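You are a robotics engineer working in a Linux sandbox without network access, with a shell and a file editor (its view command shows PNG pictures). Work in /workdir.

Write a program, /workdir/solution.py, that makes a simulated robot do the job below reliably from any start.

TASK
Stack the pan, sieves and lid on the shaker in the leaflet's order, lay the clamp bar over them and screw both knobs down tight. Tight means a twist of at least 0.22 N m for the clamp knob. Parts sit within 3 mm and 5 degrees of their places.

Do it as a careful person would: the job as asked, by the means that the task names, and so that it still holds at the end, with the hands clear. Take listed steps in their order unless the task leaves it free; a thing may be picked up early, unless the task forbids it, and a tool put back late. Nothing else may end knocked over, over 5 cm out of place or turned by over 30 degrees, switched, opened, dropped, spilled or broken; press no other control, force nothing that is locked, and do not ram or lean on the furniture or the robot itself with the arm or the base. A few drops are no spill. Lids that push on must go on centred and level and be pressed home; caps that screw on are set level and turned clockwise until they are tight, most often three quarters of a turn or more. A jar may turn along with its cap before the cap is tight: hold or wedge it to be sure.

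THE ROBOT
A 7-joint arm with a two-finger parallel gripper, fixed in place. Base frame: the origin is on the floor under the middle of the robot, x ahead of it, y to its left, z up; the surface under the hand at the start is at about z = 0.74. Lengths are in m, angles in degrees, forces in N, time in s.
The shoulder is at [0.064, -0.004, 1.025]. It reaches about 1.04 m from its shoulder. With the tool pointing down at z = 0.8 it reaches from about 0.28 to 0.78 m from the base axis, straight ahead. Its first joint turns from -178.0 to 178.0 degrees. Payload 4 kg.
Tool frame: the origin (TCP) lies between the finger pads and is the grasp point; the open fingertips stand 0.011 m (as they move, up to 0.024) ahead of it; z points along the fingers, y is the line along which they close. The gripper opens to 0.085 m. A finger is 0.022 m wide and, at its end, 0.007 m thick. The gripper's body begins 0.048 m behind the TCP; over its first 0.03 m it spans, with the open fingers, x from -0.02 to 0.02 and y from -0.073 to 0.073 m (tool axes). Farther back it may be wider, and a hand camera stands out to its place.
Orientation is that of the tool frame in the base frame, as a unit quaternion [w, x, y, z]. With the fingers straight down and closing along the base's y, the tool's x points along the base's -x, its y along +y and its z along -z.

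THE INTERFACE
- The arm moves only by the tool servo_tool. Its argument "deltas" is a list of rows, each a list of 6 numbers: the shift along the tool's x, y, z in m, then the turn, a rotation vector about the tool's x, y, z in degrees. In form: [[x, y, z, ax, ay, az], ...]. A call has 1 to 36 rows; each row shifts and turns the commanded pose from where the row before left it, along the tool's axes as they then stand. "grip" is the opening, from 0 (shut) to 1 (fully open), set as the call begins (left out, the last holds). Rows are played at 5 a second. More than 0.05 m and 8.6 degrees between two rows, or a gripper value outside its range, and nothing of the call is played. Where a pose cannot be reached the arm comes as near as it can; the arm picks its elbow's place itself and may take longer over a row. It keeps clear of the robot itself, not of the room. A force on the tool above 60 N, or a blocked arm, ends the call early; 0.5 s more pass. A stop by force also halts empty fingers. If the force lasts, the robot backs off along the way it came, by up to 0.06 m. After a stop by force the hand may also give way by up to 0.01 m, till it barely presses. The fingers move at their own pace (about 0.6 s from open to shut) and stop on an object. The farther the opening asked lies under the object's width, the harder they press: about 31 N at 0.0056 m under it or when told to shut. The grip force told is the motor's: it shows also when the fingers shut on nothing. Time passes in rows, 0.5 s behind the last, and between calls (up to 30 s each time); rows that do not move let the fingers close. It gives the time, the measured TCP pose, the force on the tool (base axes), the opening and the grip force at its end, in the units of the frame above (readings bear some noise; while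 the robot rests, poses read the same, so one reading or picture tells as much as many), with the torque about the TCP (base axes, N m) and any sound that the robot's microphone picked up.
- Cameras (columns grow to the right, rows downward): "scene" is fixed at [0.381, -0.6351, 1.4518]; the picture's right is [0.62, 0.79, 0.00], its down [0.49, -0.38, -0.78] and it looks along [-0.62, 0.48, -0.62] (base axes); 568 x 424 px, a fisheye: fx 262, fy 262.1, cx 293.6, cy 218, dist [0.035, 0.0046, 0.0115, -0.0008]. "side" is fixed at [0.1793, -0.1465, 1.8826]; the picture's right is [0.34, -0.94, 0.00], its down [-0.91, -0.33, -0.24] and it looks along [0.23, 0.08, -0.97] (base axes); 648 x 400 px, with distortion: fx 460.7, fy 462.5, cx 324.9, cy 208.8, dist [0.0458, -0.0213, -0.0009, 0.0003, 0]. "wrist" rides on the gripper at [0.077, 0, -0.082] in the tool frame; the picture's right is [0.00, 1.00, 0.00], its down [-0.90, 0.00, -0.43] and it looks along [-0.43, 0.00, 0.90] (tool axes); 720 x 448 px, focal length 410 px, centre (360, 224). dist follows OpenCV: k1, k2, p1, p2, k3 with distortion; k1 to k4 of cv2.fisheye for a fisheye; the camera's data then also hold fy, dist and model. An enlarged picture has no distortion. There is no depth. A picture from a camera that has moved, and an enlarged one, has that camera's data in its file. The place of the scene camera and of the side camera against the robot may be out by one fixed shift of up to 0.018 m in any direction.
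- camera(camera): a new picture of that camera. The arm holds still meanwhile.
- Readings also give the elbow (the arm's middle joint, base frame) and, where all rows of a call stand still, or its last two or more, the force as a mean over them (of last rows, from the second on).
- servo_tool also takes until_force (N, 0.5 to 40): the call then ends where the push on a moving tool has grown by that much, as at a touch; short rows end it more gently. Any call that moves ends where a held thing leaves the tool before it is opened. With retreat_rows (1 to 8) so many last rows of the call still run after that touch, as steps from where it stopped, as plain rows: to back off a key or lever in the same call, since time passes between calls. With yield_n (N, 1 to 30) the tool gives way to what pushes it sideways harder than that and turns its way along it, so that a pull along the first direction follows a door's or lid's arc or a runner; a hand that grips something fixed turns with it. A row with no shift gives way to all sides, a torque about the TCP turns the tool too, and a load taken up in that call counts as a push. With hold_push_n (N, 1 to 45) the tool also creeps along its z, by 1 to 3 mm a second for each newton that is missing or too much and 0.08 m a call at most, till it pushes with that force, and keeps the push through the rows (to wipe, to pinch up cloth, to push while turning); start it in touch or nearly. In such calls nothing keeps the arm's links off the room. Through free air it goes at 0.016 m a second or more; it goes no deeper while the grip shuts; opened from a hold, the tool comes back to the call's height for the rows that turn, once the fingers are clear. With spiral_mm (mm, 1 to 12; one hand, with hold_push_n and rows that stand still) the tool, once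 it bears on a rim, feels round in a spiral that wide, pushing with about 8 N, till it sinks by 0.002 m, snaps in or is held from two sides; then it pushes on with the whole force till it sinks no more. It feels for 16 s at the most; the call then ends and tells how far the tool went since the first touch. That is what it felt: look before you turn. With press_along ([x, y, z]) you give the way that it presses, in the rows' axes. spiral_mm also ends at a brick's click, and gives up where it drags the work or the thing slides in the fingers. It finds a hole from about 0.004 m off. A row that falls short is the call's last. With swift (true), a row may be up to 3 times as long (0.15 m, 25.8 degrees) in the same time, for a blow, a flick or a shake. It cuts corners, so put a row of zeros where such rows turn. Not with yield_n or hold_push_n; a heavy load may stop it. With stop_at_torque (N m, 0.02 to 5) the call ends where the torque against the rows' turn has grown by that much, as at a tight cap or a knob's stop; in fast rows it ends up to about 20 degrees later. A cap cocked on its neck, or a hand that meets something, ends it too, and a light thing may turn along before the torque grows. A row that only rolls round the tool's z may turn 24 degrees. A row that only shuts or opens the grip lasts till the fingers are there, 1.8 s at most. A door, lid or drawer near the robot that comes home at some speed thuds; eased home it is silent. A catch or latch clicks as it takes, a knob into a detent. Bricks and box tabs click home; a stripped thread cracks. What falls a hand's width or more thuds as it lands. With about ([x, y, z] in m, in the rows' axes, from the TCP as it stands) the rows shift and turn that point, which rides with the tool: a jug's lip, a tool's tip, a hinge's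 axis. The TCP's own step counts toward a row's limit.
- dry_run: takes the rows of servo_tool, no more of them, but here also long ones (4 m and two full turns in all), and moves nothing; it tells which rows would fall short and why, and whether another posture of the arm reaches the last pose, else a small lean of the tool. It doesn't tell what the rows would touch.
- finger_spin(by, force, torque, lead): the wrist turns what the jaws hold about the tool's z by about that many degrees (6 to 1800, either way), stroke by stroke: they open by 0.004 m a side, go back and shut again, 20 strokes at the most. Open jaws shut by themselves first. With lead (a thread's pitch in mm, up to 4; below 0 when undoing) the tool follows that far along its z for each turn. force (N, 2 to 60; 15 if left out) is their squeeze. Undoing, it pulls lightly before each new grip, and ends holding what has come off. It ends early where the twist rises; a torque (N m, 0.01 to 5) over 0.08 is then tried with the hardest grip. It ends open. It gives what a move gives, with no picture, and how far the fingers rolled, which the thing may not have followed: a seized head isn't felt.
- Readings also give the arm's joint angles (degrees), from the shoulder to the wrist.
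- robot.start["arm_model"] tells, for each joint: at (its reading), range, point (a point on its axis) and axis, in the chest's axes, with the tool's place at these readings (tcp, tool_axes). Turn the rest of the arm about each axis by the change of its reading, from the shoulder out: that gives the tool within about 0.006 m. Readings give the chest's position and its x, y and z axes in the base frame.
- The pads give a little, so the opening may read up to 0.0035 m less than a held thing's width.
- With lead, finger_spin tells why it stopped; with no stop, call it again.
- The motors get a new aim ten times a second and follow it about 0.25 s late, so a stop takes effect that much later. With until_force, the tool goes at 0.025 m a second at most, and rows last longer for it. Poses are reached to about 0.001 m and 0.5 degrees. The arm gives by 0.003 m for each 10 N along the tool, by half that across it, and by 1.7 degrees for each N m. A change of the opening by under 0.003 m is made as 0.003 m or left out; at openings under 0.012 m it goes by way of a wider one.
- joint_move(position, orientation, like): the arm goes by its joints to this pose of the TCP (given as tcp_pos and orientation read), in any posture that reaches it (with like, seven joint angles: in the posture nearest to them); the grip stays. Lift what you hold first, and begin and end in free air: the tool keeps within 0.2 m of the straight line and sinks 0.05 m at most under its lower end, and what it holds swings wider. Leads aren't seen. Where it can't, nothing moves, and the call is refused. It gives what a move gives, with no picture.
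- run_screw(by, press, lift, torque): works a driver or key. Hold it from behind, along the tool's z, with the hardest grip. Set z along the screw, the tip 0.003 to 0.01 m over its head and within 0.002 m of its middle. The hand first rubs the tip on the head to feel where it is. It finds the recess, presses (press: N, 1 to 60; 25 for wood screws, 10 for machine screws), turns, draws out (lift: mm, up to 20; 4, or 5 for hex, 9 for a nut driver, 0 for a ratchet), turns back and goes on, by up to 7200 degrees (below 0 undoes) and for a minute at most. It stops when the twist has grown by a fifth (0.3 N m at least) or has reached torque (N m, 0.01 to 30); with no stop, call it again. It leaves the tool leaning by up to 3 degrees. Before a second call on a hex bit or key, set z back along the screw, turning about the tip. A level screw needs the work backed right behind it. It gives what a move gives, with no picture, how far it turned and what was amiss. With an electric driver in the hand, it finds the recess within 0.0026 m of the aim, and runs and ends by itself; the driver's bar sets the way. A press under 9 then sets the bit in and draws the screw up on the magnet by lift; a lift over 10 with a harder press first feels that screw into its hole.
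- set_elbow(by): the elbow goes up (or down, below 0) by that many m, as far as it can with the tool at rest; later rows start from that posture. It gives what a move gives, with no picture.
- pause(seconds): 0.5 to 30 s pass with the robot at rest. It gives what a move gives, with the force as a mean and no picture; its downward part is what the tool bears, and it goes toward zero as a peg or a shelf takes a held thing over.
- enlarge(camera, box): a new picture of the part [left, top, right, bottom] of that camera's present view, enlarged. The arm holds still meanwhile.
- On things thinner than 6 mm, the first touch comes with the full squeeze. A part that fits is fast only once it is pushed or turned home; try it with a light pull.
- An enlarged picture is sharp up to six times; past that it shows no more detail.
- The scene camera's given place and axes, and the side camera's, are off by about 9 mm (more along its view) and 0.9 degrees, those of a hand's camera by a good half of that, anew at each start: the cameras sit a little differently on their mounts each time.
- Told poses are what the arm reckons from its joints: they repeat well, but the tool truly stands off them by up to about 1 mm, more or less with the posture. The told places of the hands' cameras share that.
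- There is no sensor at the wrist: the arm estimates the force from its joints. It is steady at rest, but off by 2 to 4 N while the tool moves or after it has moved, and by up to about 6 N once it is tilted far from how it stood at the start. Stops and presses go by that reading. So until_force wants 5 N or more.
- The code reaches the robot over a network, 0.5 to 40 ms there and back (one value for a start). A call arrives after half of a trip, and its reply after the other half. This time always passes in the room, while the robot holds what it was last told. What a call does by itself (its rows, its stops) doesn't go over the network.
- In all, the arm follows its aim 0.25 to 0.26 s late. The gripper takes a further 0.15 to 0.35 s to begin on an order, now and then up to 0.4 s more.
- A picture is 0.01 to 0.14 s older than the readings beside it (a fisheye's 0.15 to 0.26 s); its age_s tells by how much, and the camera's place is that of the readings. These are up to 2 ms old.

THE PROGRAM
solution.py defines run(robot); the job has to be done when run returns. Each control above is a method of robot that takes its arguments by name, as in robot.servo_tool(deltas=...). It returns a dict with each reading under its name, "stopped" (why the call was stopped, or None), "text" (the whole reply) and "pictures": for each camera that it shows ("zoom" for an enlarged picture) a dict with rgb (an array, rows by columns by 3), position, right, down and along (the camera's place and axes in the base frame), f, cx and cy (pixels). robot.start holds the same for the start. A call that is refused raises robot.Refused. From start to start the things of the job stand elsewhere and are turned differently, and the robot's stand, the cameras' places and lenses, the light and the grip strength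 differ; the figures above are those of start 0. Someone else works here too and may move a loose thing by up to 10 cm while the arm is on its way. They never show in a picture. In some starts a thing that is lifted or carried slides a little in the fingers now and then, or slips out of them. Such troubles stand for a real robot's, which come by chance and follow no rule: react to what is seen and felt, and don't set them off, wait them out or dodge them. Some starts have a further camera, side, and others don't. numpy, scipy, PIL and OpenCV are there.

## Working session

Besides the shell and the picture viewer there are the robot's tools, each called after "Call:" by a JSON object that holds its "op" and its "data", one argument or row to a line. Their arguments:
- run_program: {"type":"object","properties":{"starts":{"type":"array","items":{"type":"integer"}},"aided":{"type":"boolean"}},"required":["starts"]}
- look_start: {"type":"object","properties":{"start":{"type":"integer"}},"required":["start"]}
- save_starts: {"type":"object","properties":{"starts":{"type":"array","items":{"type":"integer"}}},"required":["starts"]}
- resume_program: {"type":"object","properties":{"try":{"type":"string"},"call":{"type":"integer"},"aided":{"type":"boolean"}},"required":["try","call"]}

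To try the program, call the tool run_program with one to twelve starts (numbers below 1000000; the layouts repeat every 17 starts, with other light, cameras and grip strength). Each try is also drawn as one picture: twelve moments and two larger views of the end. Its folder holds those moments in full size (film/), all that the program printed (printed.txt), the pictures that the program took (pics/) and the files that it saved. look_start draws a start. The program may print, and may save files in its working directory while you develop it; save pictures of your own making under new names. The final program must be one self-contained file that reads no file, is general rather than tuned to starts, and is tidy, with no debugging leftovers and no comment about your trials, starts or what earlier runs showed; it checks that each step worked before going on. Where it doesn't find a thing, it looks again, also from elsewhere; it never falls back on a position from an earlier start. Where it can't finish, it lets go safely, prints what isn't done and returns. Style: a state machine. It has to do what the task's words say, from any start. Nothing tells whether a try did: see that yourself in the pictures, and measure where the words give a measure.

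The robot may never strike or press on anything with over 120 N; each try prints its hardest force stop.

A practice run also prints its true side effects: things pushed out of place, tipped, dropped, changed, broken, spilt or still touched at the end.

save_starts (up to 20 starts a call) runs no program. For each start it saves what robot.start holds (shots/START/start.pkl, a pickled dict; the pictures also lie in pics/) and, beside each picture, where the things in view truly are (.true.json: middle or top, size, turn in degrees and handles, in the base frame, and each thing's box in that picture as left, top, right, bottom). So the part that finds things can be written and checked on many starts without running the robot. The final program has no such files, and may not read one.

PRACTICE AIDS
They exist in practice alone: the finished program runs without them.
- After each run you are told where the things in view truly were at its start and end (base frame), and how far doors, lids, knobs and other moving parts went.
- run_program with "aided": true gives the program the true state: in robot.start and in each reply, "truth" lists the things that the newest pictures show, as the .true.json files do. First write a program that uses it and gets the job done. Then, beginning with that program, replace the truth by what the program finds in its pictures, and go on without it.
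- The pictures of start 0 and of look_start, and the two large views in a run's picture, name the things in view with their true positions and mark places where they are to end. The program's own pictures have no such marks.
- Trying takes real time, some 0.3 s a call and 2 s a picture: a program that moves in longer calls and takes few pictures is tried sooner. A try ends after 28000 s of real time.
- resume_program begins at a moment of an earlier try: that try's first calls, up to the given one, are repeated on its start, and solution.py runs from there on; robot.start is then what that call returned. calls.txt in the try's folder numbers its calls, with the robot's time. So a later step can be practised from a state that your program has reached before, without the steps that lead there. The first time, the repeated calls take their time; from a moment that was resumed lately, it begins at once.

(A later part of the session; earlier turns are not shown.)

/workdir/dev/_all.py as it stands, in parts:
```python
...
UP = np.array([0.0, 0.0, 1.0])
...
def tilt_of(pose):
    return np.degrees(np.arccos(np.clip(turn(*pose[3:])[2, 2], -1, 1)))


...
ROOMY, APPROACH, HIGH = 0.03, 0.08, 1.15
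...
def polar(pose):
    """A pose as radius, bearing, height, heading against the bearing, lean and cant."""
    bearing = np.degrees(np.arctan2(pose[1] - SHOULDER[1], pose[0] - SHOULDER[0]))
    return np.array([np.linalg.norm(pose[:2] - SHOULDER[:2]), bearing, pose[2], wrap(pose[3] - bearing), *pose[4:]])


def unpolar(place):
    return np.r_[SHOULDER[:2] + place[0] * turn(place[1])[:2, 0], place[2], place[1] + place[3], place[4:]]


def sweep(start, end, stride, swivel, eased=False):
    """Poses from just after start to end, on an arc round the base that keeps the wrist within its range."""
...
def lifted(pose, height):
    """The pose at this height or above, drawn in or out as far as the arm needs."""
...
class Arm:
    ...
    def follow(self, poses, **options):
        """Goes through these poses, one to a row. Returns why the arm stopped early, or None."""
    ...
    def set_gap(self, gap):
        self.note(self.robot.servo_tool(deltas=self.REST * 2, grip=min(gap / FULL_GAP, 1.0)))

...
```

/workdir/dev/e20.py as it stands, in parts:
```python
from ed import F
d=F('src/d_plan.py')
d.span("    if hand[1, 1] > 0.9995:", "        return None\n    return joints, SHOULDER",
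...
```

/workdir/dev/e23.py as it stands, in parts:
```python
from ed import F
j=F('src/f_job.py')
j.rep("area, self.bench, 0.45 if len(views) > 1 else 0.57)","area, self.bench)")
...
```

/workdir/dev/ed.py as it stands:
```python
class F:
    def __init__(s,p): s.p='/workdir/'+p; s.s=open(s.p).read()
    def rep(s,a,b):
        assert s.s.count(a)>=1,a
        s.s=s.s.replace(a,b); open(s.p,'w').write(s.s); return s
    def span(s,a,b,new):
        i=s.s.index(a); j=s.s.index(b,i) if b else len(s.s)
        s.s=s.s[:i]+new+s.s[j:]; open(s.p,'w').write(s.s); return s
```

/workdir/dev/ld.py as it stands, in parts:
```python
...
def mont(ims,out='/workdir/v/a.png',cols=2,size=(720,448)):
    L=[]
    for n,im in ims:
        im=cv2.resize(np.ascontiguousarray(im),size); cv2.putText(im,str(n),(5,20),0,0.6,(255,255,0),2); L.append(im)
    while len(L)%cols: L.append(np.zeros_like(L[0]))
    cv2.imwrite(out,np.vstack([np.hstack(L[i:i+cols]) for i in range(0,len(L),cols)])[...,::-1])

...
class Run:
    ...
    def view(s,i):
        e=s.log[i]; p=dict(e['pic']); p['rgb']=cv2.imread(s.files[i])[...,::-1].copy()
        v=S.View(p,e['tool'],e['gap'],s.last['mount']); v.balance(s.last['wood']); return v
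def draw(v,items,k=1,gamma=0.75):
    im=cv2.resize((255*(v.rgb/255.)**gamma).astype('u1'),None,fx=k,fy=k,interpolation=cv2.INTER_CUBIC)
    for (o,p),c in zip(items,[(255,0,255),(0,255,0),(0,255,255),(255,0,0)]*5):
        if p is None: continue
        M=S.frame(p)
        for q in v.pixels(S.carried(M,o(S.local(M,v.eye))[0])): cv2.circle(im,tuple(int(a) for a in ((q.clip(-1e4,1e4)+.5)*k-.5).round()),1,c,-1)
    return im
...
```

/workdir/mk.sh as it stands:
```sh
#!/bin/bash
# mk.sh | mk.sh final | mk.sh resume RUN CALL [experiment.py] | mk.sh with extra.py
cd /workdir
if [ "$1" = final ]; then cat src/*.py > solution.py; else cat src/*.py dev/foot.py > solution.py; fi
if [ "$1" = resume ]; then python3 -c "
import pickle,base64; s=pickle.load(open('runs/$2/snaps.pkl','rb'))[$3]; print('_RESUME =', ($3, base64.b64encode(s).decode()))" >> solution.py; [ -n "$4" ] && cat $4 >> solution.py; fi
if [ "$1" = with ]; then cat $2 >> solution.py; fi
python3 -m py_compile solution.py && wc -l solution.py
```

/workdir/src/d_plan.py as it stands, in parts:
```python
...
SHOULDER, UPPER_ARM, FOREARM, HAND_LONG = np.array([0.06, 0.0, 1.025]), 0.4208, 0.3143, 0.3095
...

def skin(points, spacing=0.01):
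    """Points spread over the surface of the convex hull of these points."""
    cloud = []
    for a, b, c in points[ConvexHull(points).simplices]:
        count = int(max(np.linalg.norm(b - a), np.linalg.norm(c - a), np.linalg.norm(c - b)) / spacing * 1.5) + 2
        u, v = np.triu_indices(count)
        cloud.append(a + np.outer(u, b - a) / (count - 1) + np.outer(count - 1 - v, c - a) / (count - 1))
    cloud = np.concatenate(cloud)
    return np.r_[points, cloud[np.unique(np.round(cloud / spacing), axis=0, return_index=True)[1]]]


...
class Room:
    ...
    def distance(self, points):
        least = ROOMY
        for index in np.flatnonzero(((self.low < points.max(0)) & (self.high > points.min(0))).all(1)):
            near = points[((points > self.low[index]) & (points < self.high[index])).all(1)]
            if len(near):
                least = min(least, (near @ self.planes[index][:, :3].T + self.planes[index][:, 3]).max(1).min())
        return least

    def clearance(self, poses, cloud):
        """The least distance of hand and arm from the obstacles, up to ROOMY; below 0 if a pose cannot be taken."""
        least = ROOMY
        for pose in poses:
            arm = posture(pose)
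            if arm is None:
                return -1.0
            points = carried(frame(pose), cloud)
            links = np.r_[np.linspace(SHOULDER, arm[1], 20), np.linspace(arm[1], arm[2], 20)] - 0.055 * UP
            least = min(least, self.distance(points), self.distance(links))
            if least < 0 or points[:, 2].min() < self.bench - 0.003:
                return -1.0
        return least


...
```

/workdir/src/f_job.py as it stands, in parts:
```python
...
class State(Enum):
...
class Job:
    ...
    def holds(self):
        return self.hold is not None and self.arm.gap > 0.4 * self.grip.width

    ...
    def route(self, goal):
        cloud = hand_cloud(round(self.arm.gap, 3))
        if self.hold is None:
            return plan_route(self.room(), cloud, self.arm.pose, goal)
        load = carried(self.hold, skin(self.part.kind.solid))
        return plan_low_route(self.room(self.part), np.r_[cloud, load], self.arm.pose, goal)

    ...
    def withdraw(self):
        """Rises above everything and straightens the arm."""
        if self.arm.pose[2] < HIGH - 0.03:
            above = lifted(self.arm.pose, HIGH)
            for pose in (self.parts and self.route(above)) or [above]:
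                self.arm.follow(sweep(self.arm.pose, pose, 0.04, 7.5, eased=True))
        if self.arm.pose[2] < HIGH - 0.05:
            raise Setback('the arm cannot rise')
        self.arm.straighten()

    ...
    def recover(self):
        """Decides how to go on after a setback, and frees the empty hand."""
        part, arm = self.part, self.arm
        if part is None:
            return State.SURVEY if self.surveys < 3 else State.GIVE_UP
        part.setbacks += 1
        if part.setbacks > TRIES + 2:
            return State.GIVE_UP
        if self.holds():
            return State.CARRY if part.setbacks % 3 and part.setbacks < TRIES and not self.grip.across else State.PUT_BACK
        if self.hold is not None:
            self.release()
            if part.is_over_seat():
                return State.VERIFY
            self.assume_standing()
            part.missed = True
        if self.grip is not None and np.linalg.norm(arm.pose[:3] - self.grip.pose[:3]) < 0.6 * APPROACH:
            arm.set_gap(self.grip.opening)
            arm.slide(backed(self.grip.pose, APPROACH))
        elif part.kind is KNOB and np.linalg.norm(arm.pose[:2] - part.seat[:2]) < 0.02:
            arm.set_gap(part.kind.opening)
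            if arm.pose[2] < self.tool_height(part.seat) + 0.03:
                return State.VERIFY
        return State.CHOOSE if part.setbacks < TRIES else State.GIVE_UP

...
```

Call:
{"op": "resume_program", "data": {
  "try": "019_start110",
  "call": 89,
  "aided": true
}}

```text
start 110: the program ran to its end; ended at 673 s after 178 calls; force stops 0; side effects: sv green is still touched; picture: runs/022_start110/film.png
truly, at the start (base frame, m): catch pan middle [0.685, 0.105, 0.752], turned -91.0 degrees; purple sieve middle [0.419, 0.066, 0.752], turned -32.0 degrees; blue sieve middle [0.672, -0.388, 0.752], turned -2.0 degrees; green sieve middle [0.44, 0.355, 0.752], turned 166.0 degrees; yellow sieve middle [0.403, -0.373, 0.752], turned -117.0 degrees; orange sieve middle [0.593, 0.3, 0.752], turned 1.0 degrees; red sieve middle [0.762, -0.153, 0.752], turned -21.0 degrees; white sieve middle [0.477, 0.236, 0.752], turned -20.0 degrees; sieve lid middle [0.523, -0.405, 0.754], turned -1.0 degrees; clamp bar middle [0.647, -0.191, 0.746], turned 91.0 degrees; clamp knob middle [0.482, -0.286, 0.75], turned -5.0 degrees; clamp knob middle [0.59, 0.19, 0.75], turned -153.0 degrees
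truly, at the end (base frame, m): catch pan middle [0.54, 0.001, 0.808], turned -12.0 degrees; purple sieve middle [0.541, 0.001, 0.826], turned -129.0 degrees; blue sieve middle [0.541, 0.001, 0.844], turned 156.0 degrees; green sieve middle [0.4, 0.01, 1.146], turned 127.0 degrees; yellow sieve middle [0.403, -0.373, 0.752], turned -117.0 degrees; orange sieve middle [0.593, 0.3, 0.752], turned 1.0 degrees; red sieve middle [0.762, -0.153, 0.752], turned -21.0 degrees; white sieve middle [0.477, 0.236, 0.752], turned -20.0 degrees; sieve lid middle [0.523, -0.405, 0.754], turned -1.0 degrees; clamp bar middle [0.647, -0.191, 0.746], turned 91.0 degrees; clamp knob middle [0.482, -0.286, 0.75], turned -5.0 degrees; clamp knob middle [0.59, 0.19, 0.75], turned -153.0 degrees
#76 CARRY blue sieve - slip z117
#109 LOCATE green sieve - the green sieve is no longer there
#125 PUT_BACK green sieve - slip z80
#132 CHOOSE green sieve - the arm cannot rise
#133 CHOOSE green sieve - the arm cannot rise
#134 CHOOSE green sieve - the arm cannot rise
#135 CHOOSE green sieve - the arm cannot rise
#136 CHOOSE green sieve - the arm cannot rise
#137 CHOOSE green sieve - the arm cannot rise
#138 CHOOSE green sieve - the arm cannot rise
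#139 CHOOSE green sieve - the arm cannot rise
#140 CHOOSE green sieve - the arm cannot rise
#141 CHOOSE green sieve - the arm cannot rise
#163 SEARCH green sieve - the green sieve is not found
#177 SEARCH green sieve - the green sieve is not found
Not done: green sieve, yellow sieve, orange sieve, red sieve, white sieve, lid, bar, knob, knob - the green sieve is not found
```

```bash
cd /workdir; sed -n '/^LOCATE green/,$p' runs/022_start110/out.txt | grep -v "seated" | cut -c1-250 | head -75; cd dev; python3 - <<'EOF'
from ld import *
r=Run('022_start110')
idx=[i for i,e in enumerate(r.log) if e['part']=='green sieve']; print(idx)
mont([(i,draw(r.view(i),[])) for i in idx[:8]],cols=2,size=(640,400))
EOF
```

```text
LOCATE green sieve
   #106 servo 7  t493 [ 575.1  -16.6 1039.    58.6   -8.1   -1.5] g20.1 [-0.7  1.3  0.6] [-10  34 -25  65  20  89  46]  
   #107 servo 26  t499 [ 466.4  498.8 1040.1   54.4   -0.     0.2] g20.1 [ 0.3  0.5 -0.1] [ 47  55 -23  22  19 104  -1]  
   #108 servo 10  t502 [466.4 498.5 854.6  54.5   0.    0.3] g20.1 [-0.5  0.3 -1. ] [ 42  57 -23  53  20  73  -6]  
   #109 pic 29
  found
  !! the green sieve is no longer there
RECOVER green sieve
CHOOSE green sieve
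SEARCH green sieve
   #110 servo 4 {'grip': 1.0} t505 [466.4 499.4 855.3  54.3   0.2  -0.2] g85.2 [-0.3  1.2  0.3] [ 42  57 -23  53  20  73  -7]  
   #111 servo 27  t511 [ 423.   417.5 1019.5  -42.4  -12.4   16.2] g85.2 [0.3 1.3 0.1] [ 33  25 -12  84 -10  57 -84]  
   #112 pic 30
   #113 servo 28  t517 [ 416.4  494.8 1037.6   53.8    6.     0. ] g85.2 [ 1.3  0.6 -0.1] [ 44  41 -25  52  17  84 -10]  
   #114 pic 31
   #115 servo 28  t524 [ 340.1  477.1 1020.   151.2  -12.3  -16.3] g85.2 [ 0.1  0.8 -0.5] [ 40  30 -44  84  40  66  61]  
   #116 pic 32
  found orange sieve[593.8 300.3   0. ]s0.63d1.11 green sieve[433.7 522.2   0. ]s0.45d0.11
  fallen (array([433.9, 522.9, 751.2]), 179) 0.68 truth [([0.434, 0.522, 0.752], 180)]
LOCATE green sieve
   #117 servo 12  t535 [394.1 562.8 829.1 137.1 -39.7   0.5] g85.2 [1.6 2.  2.7] [ 72  80 -21  17  55 105  61]  
   #118 servo 3  t536 [393.9 562.4 819.4 137.  -40.    1. ] g85.2 [0.2 1.5 1.7] [ 72  82 -21  15  55 105  62]  
   #119 pic 33
PICK green sieve
   #120 servo 5  t539 [413.2 541.5 788.6 137.  -39.9   0.1] g85.2 [1.1 1.3 1.5] [ 68  78 -21  30  55  96  55]  
   #121 servo 11 {'until_force': 10} t542 [432.5 525.5 756.6 136.2 -39.7  -0.3] g85.2 [-0.3  4.1  1.4] [ 66  79 -21  35  55  91  52]  
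   #122 servo 4 {'grip': 0.0} t544 [432.6 525.4 756.9 136.2 -39.7  -0.3] g80.1 [0.5 2.9 2.2] [ 66  79 -21  35  55  92  52]  
   #123 servo 6  t546 [432.4 524.3 772.5 136.7 -39.7  -0.3] g80.1 [1.2 1.8 0.9] [ 65  77 -21  37  55  92  52]  
   #124 servo 7  t547 [394.7 559.8 818.6 136.2 -39.7  -0.2] g80.1 [0.8 2.2 0.3] [ 71  79 -20  21  54 102  58]  
PUT_BACK green sieve
   #125 servo 25  t552 [457.  421.5 819.  148.   42.5  -0. ] g36.4 [-0.9  0.3 -1.4] [  9  78 -62  54  20  81 101]  stopped in row 18: the held thing left the tool; the commanded pose is now the measured one
  !! stopped in row 18: the held thing left the tool; the commanded pose is now the measured one
RECOVER green sieve
PUT_BACK green sieve
   #126 servo 3  t553 [456.8 421.3 828.6 147.9  42.4   0. ] g0.0 [-0.8  0.  -2.1] [  9  77 -62  54  19  81 100]  
   #127 servo 6  t555 [463.1 399.3 829.4 150.6  54.8  -0.4] g0.0 [ 1.6  0.3 -2. ] [  7  84 -65  44  15  93 108]  
   #128 servo 3  t556 [463.2 399.3 824.2 149.2  55.2   0.5] g0.0 [-0.4  0.7 -0.4] [  7  85 -65  44  15  92 108]  
   #129 servo 19 {'until_force': 6} t560 [462.8 399.3 774.2 150.3  55.3  -0.3] g0.0 [-0.4  0.2 -0.4] [  8  89 -64  42  16  91 112]  
   #130 servo 4 {'grip': 1.0} t562 [462.9 399.5 774.5 150.3  55.3  -0.3] g87.6 [-0.7  0.3  1.6] [  8  89 -64  42  16  91 112]  
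   #131 servo 8  t564 [519.2 367.3 819.9 150.5  55.3  -0.4] g87.2 [-0.7  0.4 -0.6] [ 12  89 -63  21  15 108 115]  
CHOOSE green sieve
   #132 servo 15  t567 [520.7 366.  975.3 150.2  54.6  -1.5] g86.9 [-0.2  1.7 -2. ] [ 14  76 -48  17  -5 118 108]  
  !! the arm cannot rise
RECOVER green sieve
CHOOSE green sieve
   #133 servo 9  t568 [519.4 365.7 986.8 150.2  54.6  -1.5] g86.9 [-0.3  1.2 -2.6] [ 14  76 -58  16   3 118 106]  
  !! the arm cannot rise
RECOVER green sieve
CHOOSE green sieve
   #134 servo 9  t569 [ 517.1  364.9 1005.4  150.4   54.8   -2.3] g86.9 [ 0.1  0.6 -1.1] [ 13  74 -58  17   2 118 104]  
  !! the arm cannot rise
RECOVER green sieve
CHOOSE green sieve
   #135 servo 8  t570 [ 515.3  364.1 1023.1  150.3   54.1   -3.1] g87.2 [ 1.4 -0.8 -2.1] [ 12  73 -65  19   7 117 102]  
  !! the arm cannot rise
RECOVER green sieve
CHOOSE green sieve
   #136 servo 7  t571 [ 513.6  364.7 1034.8  150.3   54.1   -3.1] g86.9 [-0.4  0.9 -1.3] [ 12  72 -65  17   7 118 101]  
  !! the arm cannot rise
RECOVER green sieve
CHOOSE green sieve
   #137 servo 7  t572 [ 511.6  364.2 1045.2  150.5   54.3   -4. ] g86.9 [ 0.  -0.7 -2. ] [ 11  71 -65  19   6 117 100]  
  !! the arm cannot rise
RECOVER green sieve
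CHOOSE green sieve
   #138 servo 7  t574 [ 510.6  363.8 1054.3  150.3   54.3   -3.9] g86.9 [ 0.1 -0.2 -1.2] [ 12  71 -65  18   6 118 100]  
  !! the arm cannot rise
RECOVER green sieve
CHOOSE green sieve
   #139 servo 6  t574 [ 509.4  362.5 1068.1  150.3   54.1   -4.9] g86.9 [ 0.1  0.3 -0.5] [ 11  70 -70  19   9 118  98]  
  !! the arm cannot rise
RECOVER green sieve
CHOOSE green sieve
   #140 servo 6  t576 [ 507.4  362.6 1078.7  149.6   54.    -4.7] g86.9 [-0.1  0.6 -0.7] [ 11  69 -70  19   8 118  97]  
  !! the arm cannot rise
[29, 30, 31, 32, 33, 34, 35, 36, 37, 38, 39, 40, 41, 42, 43, 44, 45, 46, 47, 48]
```

View /workdir/v/a.png

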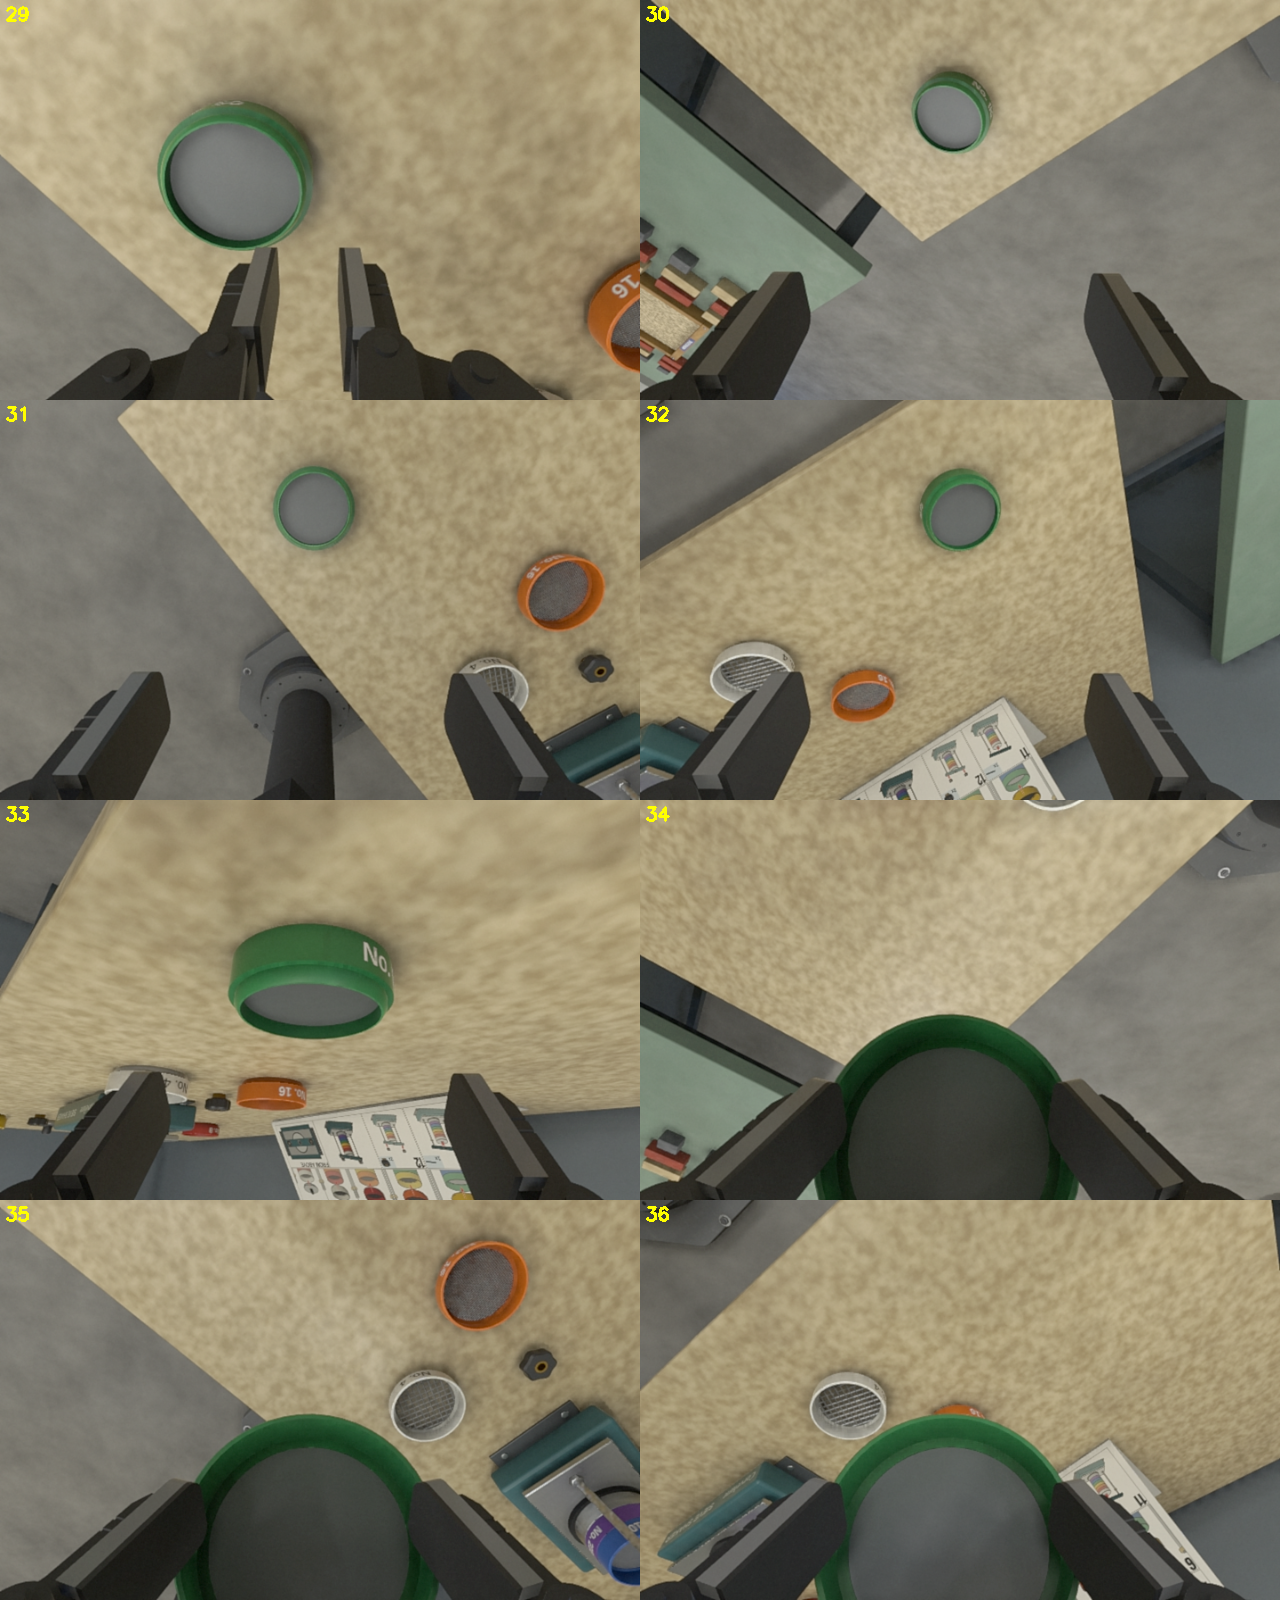

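```bash
cd /workdir/dev; cat > e24.py <<'EOF'
from ed import F
j=F('src/f_job.py')
j.span("        if self.arm.pose[2] < HIGH - 0.03:\n            above", "        if self.arm.pose[2] < HIGH - 0.05:",
"""        _, bearing, _, twist, _, _ = polar(self.arm.pose)
        above = unpolar(np.array([0.42, bearing, HIGH, twist, 0, 0]))
        for pose in (self.parts and self.route(above)) or [lifted(self.arm.pose, HIGH), above]:
            if self.arm.pose[2] < HIGH - 0.03:
                self.arm.follow(sweep(self.arm.pose, pose, 0.04, 7.5, eased=True))
""")
j.rep("""            return State.GIVE_UP
        if self.holds():
            return State.CARRY if""","""            return State.GIVE_UP
        if self.holds():
            arm.set_gap(0.0)    # the fingers may still be closing on nothing
        if self.holds():
            return State.CARRY if""")
EOF
python3 e24.py; cd ..; ./mk.sh
```

```text
1696 solution.py
```

Call:
{"op": "resume_program", "data": {
  "try": "019_start110",
  "call": 89,
  "aided": true
}}

```text
start 110: the program ran to its end; ended at 1308 s after 323 calls; force stops 0; side effects: none; picture: runs/023_start110/film.png
truly, at the start (base frame, m): catch pan middle [0.685, 0.105, 0.752], turned -91.0 degrees; purple sieve middle [0.419, 0.066, 0.752], turned -32.0 degrees; blue sieve middle [0.672, -0.388, 0.752], turned -2.0 degrees; green sieve middle [0.44, 0.355, 0.752], turned 166.0 degrees; yellow sieve middle [0.403, -0.373, 0.752], turned -117.0 degrees; orange sieve middle [0.593, 0.3, 0.752], turned 1.0 degrees; red sieve middle [0.762, -0.153, 0.752], turned -21.0 degrees; white sieve middle [0.477, 0.236, 0.752], turned -20.0 degrees; sieve lid middle [0.523, -0.405, 0.754], turned -1.0 degrees; clamp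 bar middle [0.647, -0.191, 0.746], turned 91.0 degrees; clamp knob middle [0.482, -0.286, 0.75], turned -5.0 degrees; clamp knob middle [0.59, 0.19, 0.75], turned -153.0 degrees
truly, at the end (base frame, m): catch pan middle [0.541, 0.0, 0.808], turned -10.0 degrees; purple sieve middle [0.541, -0.001, 0.826], turned -129.0 degrees; blue sieve middle [0.541, 0.0, 0.844], turned -86.0 degrees; green sieve middle [0.541, 0.0, 0.862], turned 124.0 degrees; yellow sieve middle [0.541, 0.001, 0.88], turned -5.0 degrees; orange sieve middle [0.541, 0.001, 0.898], turned 13.0 degrees; red sieve middle [0.541, 0.001, 0.916], turned 12.0 degrees; white sieve middle [0.541, 0.001, 0.934], turned -12.0 degrees; sieve lid middle [0.541, 0.0, 0.953], turned 41.0 degrees; clamp bar middle [0.541, 0.0, 0.957], turned 90.0 degrees; clamp knob middle [0.54, 0.075, 0.973], turned -30.0 degrees; clamp knob middle [0.54, -0.075, 0.973], turned 141.0 degrees
#88 LOCATE green sieve - the green sieve is no longer there
```

Call:
{"op": "resume_program", "data": {
  "try": "019_start115",
  "call": 106,
  "aided": true
}}

```text
start 115: the program ran to its end; ended at 1348 s after 322 calls; force stops 0; side effects: none; picture: runs/024_start115/film.png
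truly, at the start (base frame, m): catch pan middle [0.525, 0.371, 0.752], turned 103.0 degrees; purple sieve middle [0.222, 0.029, 0.752], turned -12.0 degrees; blue sieve middle [0.282, -0.202, 0.752], turned 176.0 degrees; green sieve middle [0.314, 0.154, 0.752], turned -7.0 degrees; yellow sieve middle [0.292, -0.329, 0.752], turned -138.0 degrees; orange sieve middle [0.365, 0.262, 0.752], turned -102.0 degrees; red sieve middle [0.557, -0.43, 0.752], turned 127.0 degrees; white sieve middle [0.246, 0.281, 0.752], turned 157.0 degrees; sieve lid middle [0.389, -0.449, 0.754], turned 96.0 degrees; clamp bar middle [0.569, -0.24, 0.746], turned -86.0 degrees; clamp knob middle [0.184, -0.169, 0.75], turned -175.0 degrees; clamp knob middle [0.502, 0.084, 0.75], turned 78.0 degrees
truly, at the end (base frame, m): catch pan middle [0.391, 0.001, 0.808], turned 103.0 degrees; purple sieve middle [0.39, 0.0, 0.826], turned -71.0 degrees; blue sieve middle [0.39, -0.001, 0.844], turned 134.0 degrees; green sieve middle [0.391, 0.0, 0.862], turned -99.0 degrees; yellow sieve middle [0.391, 0.0, 0.88], turned -18.0 degrees; orange sieve middle [0.391, 0.0, 0.898], turned -102.0 degrees; red sieve middle [0.391, 0.0, 0.916], turned 126.0 degrees; white sieve middle [0.39, 0.0, 0.934], turned -78.0 degrees; sieve lid middle [0.39, 0.0, 0.953], turned 150.0 degrees; clamp bar middle [0.391, 0.001, 0.957], turned 90.0 degrees; clamp knob middle [0.39, -0.075, 0.973], turned -160.0 degrees; clamp knob middle [0.39, 0.075, 0.973], turned 44.0 degrees
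#172 PICK white sieve - the fingers met something on their way to the white sieve
```

```bash
cd /workdir; sed -n '/^LOCATE green/,/^CARRY green/p' runs/023_start110/out.txt | grep -v "seated\|pic " | cut -c1-130 | head -50
```

```text
LOCATE green sieve
   #85 servo 7  t435 [ 578.7    3.  1038.9  -85.8    0.     0.3] g20.1 [-0.5  2.2  0.3] [  2  29   4  69  -2  82 -85]  
   #86 servo 32  t442 [ 465.8  499.1 1037.6   54.    -0.2   -0.4] g20.1 [-0.1  0.4  0.1] [ 47  55 -22  23  19 104  -2]  
   #87 servo 10  t445 [465.6 500.  855.1  54.6  -0.    0.2] g20.1 [-0.5 -0.5 -0.2] [ 42  58 -23  53  20  73  -7]  
  found
  !! the green sieve is no longer there
RECOVER green sieve
CHOOSE green sieve
SEARCH green sieve
   #89 servo 4 {'grip': 1.0} t449 [465.6 500.1 855.3  54.6  -0.    0.2] g85.2 [-0.4 -0.3 -0.4] [ 42  58 -23  53  20  73  -6]  
   #90 servo 27  t455 [ 423.   416.8 1019.7  -42.4  -12.3   16.3] g85.2 [-0.3  1.4  0.7] [ 34  24 -11  84 -10  56 -83]  
   #92 servo 28  t461 [ 415.2  494.6 1037.9   53.9    6.3    0.2] g85.2 [ 0.1  0.5 -0.3] [ 43  41 -26  53  18  83 -10]  
   #94 servo 28  t467 [ 340.5  477.  1019.9  151.3  -12.4  -16.6] g85.2 [1.3 1.  1. ] [ 39  30 -44  84  41  65  61]  
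  found orange sieve[593.7 300.3   0. ]s0.65d1.20 green sieve[433.2 522.4   0. ]s0.48d0.11
  fallen (array([433.8, 523.1, 751.6]), 179) 0.7 truth [([0.434, 0.522, 0.752], 180)]
  cpu 9
LOCATE green sieve
   #96 servo 11  t480 [386.8 552.9 828.8 148.4 -39.9   1. ] g85.2 [1.1 3.1 1. ] [ 69  70 -23  44  57  91  56]  
   #97 servo 3  t482 [388.  553.4 819.4 147.8 -39.9   0.9] g85.2 [-0.8  0.9  2.1] [ 69  71 -22  43  57  91  56]  
PICK green sieve
   #99 servo 6  t485 [413.4 543.3 788.  135.9 -39.5   0.1] g85.2 [0.  4.  1.7] [ 68  79 -21  28  54  98  55]  
   #100 servo 10 {'until_force': 10} t487 [432.1 526.  757.3 135.3 -39.4  -0.3] g85.2 [0.8 3.5 0.8] [ 66  79 -20  34  54  92  52] 
   #101 servo 4 {'grip': 0.0} t490 [432.  526.1 757.4 135.3 -39.5  -0.3] g80.1 [0.7 3.2 0.8] [ 66  79 -20  34  54  92  52]  
   #102 servo 6  t491 [431.4 524.7 772.4 135.3 -39.5  -0.3] g80.1 [0.6 0.1 0.2] [ 66  78 -20  35  54  93  52]  
   #103 servo 7  t493 [395.2 561.1 819.3 135.6 -39.7   0.2] g80.1 [0.1 3.5 1.2] [ 72  81 -19  16  53 105  61]  
PUT_BACK green sieve
   #104 servo 26  t499 [463.  397.5 819.6 120.3  55.   -0.3] g80.1 [ 0.7  0.5 -1.4] [-12  82 -70  81  19  51  86]  
   #105 servo 3  t500 [462.6 397.3 829.  120.3  55.   -0.3] g80.1 [ 0.5 -0.2 -1.4] [-12  81 -70  81  18  51  85]  
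   #106 servo 3  t501 [462.4 396.5 824.  119.5  55.    0.6] g80.1 [ 0.2 -0.1 -2.5] [-12  82 -70  80  18  52  86]  
   #107 servo 19 {'until_force': 6} t505 [470.5 398.5 802.2 122.3  54.3  -3.1] g80.1 [ 0.1 -0.5 -1.5] [-12  83 -69  80  20  49  88
   #108 servo 4 {'grip': 1.0} t506 [470.7 398.4 802.2 122.2  54.3  -3.1] g85.2 [ 0.1 -0.5 -0.7] [-12  83 -69  80  20  49  88]  
   #109 servo 8  t508 [502.1 341.2 848.7 122.2  54.2  -3.1] g85.2 [ 0.5  0.8 -2.4] [-17  80 -71  77  18  59  90]  
CHOOSE green sieve
   #110 servo 3  t510 [502.  341.2 848.5 122.2  54.3  -3.1] g85.2 [ 0.4  0.8 -2.4] [-17  80 -71  77  18  59  90]  
   #111 servo 16  t513 [ 393.7  257.1 1150.3  122.     0.1    0.2] g85.2 [1.1 1.3 0.2] [ -1  27 -67  68  24 100  63]  
   #112 joint 0  t517 [ 344.9  219.4 1150.3   37.4    0.     0.1] g85.2 [-0.7  1.5 -0.5] [35  6 -3 81  0 93  0]  
SEARCH green sieve
   #113 servo 4 {'grip': 1.0} t518 [ 345.   219.4 1150.    37.4   -0.     0. ] g85.2 [-0.6  1.5 -0.6] [35  6 -3 81  0 93  0]  
   #114 servo 20  t523 [ 481.8  330.9 1032.7  -35.    -8.3    8.7] g85.2 [-0.2 -0.3  0.7] [ 38  28  10  73 -17  75 -61]  
   #116 servo 26  t529 [ 461.3  407.1 1038.4   63.5   -1.3   -3.1] g85.2 [0.5 2.5 1. ] [44 38 -7 53  8 89 14]  
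   #118 servo 26  t535 [ 390.4  376.4 1027.4  161.6  -14.4   -8. ] g85.2 [1.3 1.1 0.9] [ 35  22 -29  89  26  64  91]  
  found knob[589.6 191.8  29.2]s0.77d0.00 white sieve[477.2 236.5   0. ]s0.72d0.09 green sieve[490.4 343.8   0. ]s0.64d0.15 orange
  fallen (array([490.4, 343.8, 751.2]), 1) 0.65 truth [([0.49, 0.343, 0.752], 0)]
  cpu 9
LOCATE green sieve
   #120 servo 4 {'grip': 0.23529411764705882} t546 [ 390.4  376.4 1027.4  161.6  -14.4   -8. ] g20.1 [1.2 1.1 0.9] [ 35  22 -29  8
   #121 servo 32  t553 [465.6 373.8 854.8  39.2   0.    0.1] g20.1 [0.9 1.7 1.6] [42 43 -1 80  0 58 -4]  
  found orange sieve[593.2 299.7   0. ]s0.84d0.68 green sieve[490.  343.4   0. ]s0.81d0.37 white sieve[476.6 236.1   0. ]s0.79d0.1
PICK green sieve
   #123 servo 5  t556 [466.2 373.7 815.4  38.6  -0.1   0.1] g20.1 [-1.   1.6  2.6] [42 46  0 82  0 52 -4]  
```

```bash
cd /workdir/dev; cat > e25.py <<'EOF'
from ed import F
d=F('src/d_plan.py')
d.rep("""            links = np.r_[np.linspace(SHOULDER, arm[1], 20), np.linspace(arm[1], arm[2], 20)] - 0.055 * UP
            least = min(least, self.distance(points), self.distance(links))
""","""            least = min(least, self.distance(points), self.distance(underside(*arm[1:], steep=tilt_of(pose) > 42)))
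""")
d.rep('''def skin(points''','''def underside(elbow, wrist, steep):
    """Points under the arm's links. With a steeply leaning hand, the elbow may swing far out to either side."""
    if steep:
        axis = (wrist - SHOULDER) / np.linalg.norm(wrist - SHOULDER)
        elbow = SHOULDER + Rotation.from_rotvec(np.outer(np.linspace(-75, 75, 11), axis), degrees=True).apply(elbow - SHOULDER)
    return np.r_[np.linspace(SHOULDER, elbow, 20), np.linspace(elbow, wrist, 20)].reshape(-1, 3) - 0.055 * UP


def skin(points''')
EOF
python3 e25.py; cd ..; ./mk.sh; sed -n '/^LOCATE white/,/^CARRY white/p' runs/024_start115/out.txt | grep -v "seated\|pic " | cut -c1-150 | head -50
```

```text
1703 solution.py
LOCATE white sieve
   #168 servo 31  t641 [521.9 500.6 917.6  50.4  -0.3   0.1] g20.0 [-0.6 -0.7  1.1] [ 44  62 -14  29  12  90   0]  
   #169 servo 5  t642 [522.3 500.8 856.1  50.4   0.1  -0. ] g20.0 [-0.7  0.7  3.2] [ 43  63 -14  38  12  80  -1]  
  found white sieve[495.6 527.8   0. ]s0.52d0.15
PICK white sieve
   #171 servo 5  t644 [525.2 503.5 814.9  50.9  -0.   -0.1] g20.0 [-1.   0.4  2.2] [ 43  66 -13  39  12  76  -1]  
   #172 servo 10 {'until_force': 10} t647 [526.6 504.9 788.8  50.4  -0.   -0.1] g20.0 [-1.  -1.1  2.2] [ 43  68 -13  40  12  73  -2]  stopped in row 9
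  !! the fingers met something on their way to the white sieve
RECOVER white sieve
   #173 servo 4 {'grip': 0.23529411764705882} t648 [526.5 504.9 788.9  50.4   0.1  -0. ] g20.0 [-1.  -0.7  1.6] [ 44  68 -13  40  12  73  -2]  
   #174 servo 7  t650 [525.  503.1 855.3  50.4   0.1  -0. ] g20.0 [-0.5  1.   1.7] [ 44  64 -13  36  12  81  -1]  
CHOOSE white sieve
SEARCH white sieve
   #175 servo 4 {'grip': 1.0} t652 [525.  503.1 855.2  50.4   0.1  -0. ] g85.3 [-0.5  1.   1.7] [ 44  64 -13  36  12  81  -1]  
   #176 servo 28  t658 [ 463.6  408.7 1013.5  -45.3  -12.7   20.6] g85.3 [0.1 1.1 0.5] [ 35  25  -3  86 -17  51 -77]  
   #178 servo 29  t665 [ 461.   485.4 1035.    50.3   10.4    0.2] g85.3 [ 0.1 -0.1  2.6] [ 43  39 -17  54  11  77  -6]  
   #180 servo 29  t672 [ 384.9  474.6 1013.5  146.6  -13.   -20.8] g85.3 [0.3 1.  1. ] [ 42  28 -33  86  38  57  62]  
  found white sieve[492.6 524.    0. ]s0.49d0.19
  fallen (array([493.1, 529. , 751.9]), 180) 0.79 truth [([0.493, 0.529, 0.752], 180)]
LOCATE white sieve
   #182 servo 11  t682 [446.8 558.6 831.  146.4 -40.   -0.6] g85.3 [-0.2 -0.9  1.4] [ 68  73 -15  34  52  90  64]  
   #183 servo 3  t683 [446.3 558.9 818.8 146.4 -40.   -0.5] g85.3 [-1.3  1.   2.8] [ 68  74 -15  34  52  89  64]  
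PICK white sieve
   #185 servo 5  t686 [467.5 545.4 788.7 147.3 -40.1   0.2] g85.3 [-0.8 -0.3  3.1] [ 66  75 -14  37  53  85  63]  
   #186 servo 11 {'until_force': 10} t689 [490.5 531.1 759.  146.3 -40.2  -0.3] g85.3 [-1.6  1.3  1.1] [ 64  76 -14  39  53  81  62]  
   #187 servo 4 {'grip': 0.0} t690 [489.9 531.  758.2 146.4 -40.2  -0.4] g80.3 [-0.8  0.8  1.4] [ 64  76 -14  39  53  81  62]  
   #188 servo 6  t692 [489.6 531.4 773.  147.1 -40.3   0.1] g80.3 [-1.1  1.4  1.9] [ 64  75 -14  39  53  82  63]  
   #189 servo 7  t694 [447.  559.2 820.  147.1 -40.3   0.1] g80.3 [1.1 0.  0.8] [ 68  74 -14  33  52  90  65]  
PUT_BACK white sieve
   #190 servo 23  t699 [313.4 427.8 820.  149.7  55.1   0.3] g80.3 [0.1 1.1 1.2] [  4  78 -62  80  10  63 102]  
   #191 servo 3  t700 [314.7 428.4 830.7 149.7  55.1   0.3] g80.3 [-0.4 -0.5  0.7] [  4  77 -63  80  10  64 101]  
   #192 servo 3  t702 [313.6 427.9 824.  150.6  54.8  -0.4] g80.3 [-1.1  1.3  1.5] [  4  77 -63  80  10  64 102]  
   #193 servo 19 {'until_force': 6} t705 [313.7 428.3 784.1 150.1  55.    0. ] g80.3 [-0.1  2.   5.1] [  4  81 -61  79  12  62 104]  stopped in row 16
   #194 servo 4 {'grip': 1.0} t707 [313.8 428.3 784.1 150.   55.   -0.1] g85.3 [0.1 1.9 4.5] [  4  81 -61  79  12  62 104]  
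   #195 servo 8  t709 [370.2 396.2 829.8 150.   55.   -0.1] g85.3 [-0.5  0.1  2. ] [  1  78 -62  72  10  73 105]  
CHOOSE white sieve
   #196 servo 3  t710 [370.1 396.1 829.7 150.   55.   -0.1] g85.3 [-0.5  0.   2. ] [  1  78 -62  72  10  73 105]  
   #197 servo 15  t714 [ 319.4  331.6 1150.6  150.1    0.2    0.3] g85.3 [-0.8  1.  -0.6] [ 16  24 -61  68  21  99  79]  
   #198 joint 0  t718 [ 281.6  283.3 1150.    52.    -0.1   -0.2] g85.3 [0.  1.3 1.5] [48  6 -5 80  1 93 -1]  
SEARCH white sieve
   #199 servo 4 {'grip': 1.0} t720 [ 281.6  283.4 1150.1   52.1   -0.1   -0.2] g85.3 [0.  1.3 1.5] [48  6 -5 80  1 93  0]  
   #200 servo 20  t724 [ 362.3  399.4 1036.1  -21.2   -9.8    2. ] g85.3 [-0.9  0.3  1.8] [ 52  28   9  72 -14  83 -63]  
   #202 servo 24  t730 [ 322.8  468.6 1036.7   79.1   -8.4   -0.5] g85.3 [ 0.1 -0.6  2.6] [ 58  40 -11  52   9  97  13]  
   #204 servo 24  t735 [ 261.4  418.9 1034.   178.5  -10.8   -1.4] g85.3 [0.1 1.1 0.2] [ 48  22 -32  86  23  73  94]  
  found white sieve[328.  419.1   0. ]s0.83d0.07
LOCATE white sieve
   #206 servo 4 {'grip': 0.23529411764705882} t738 [ 261.4  419.  1034.   178.4  -10.8   -1.4] g20.0 [0.1 1.2 0.3] [ 48  22 -32  86  23  73  94]  
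   #207 servo 30  t745 [296.1 440.2 856.   57.5   0.1  -0.3] g20.0 [-0.4  0.7  2.9] [59 37 -4 91  4 52 -7]  
  found white sieve[328. 419.   0.]s0.82d0.08
PICK white sieve
```

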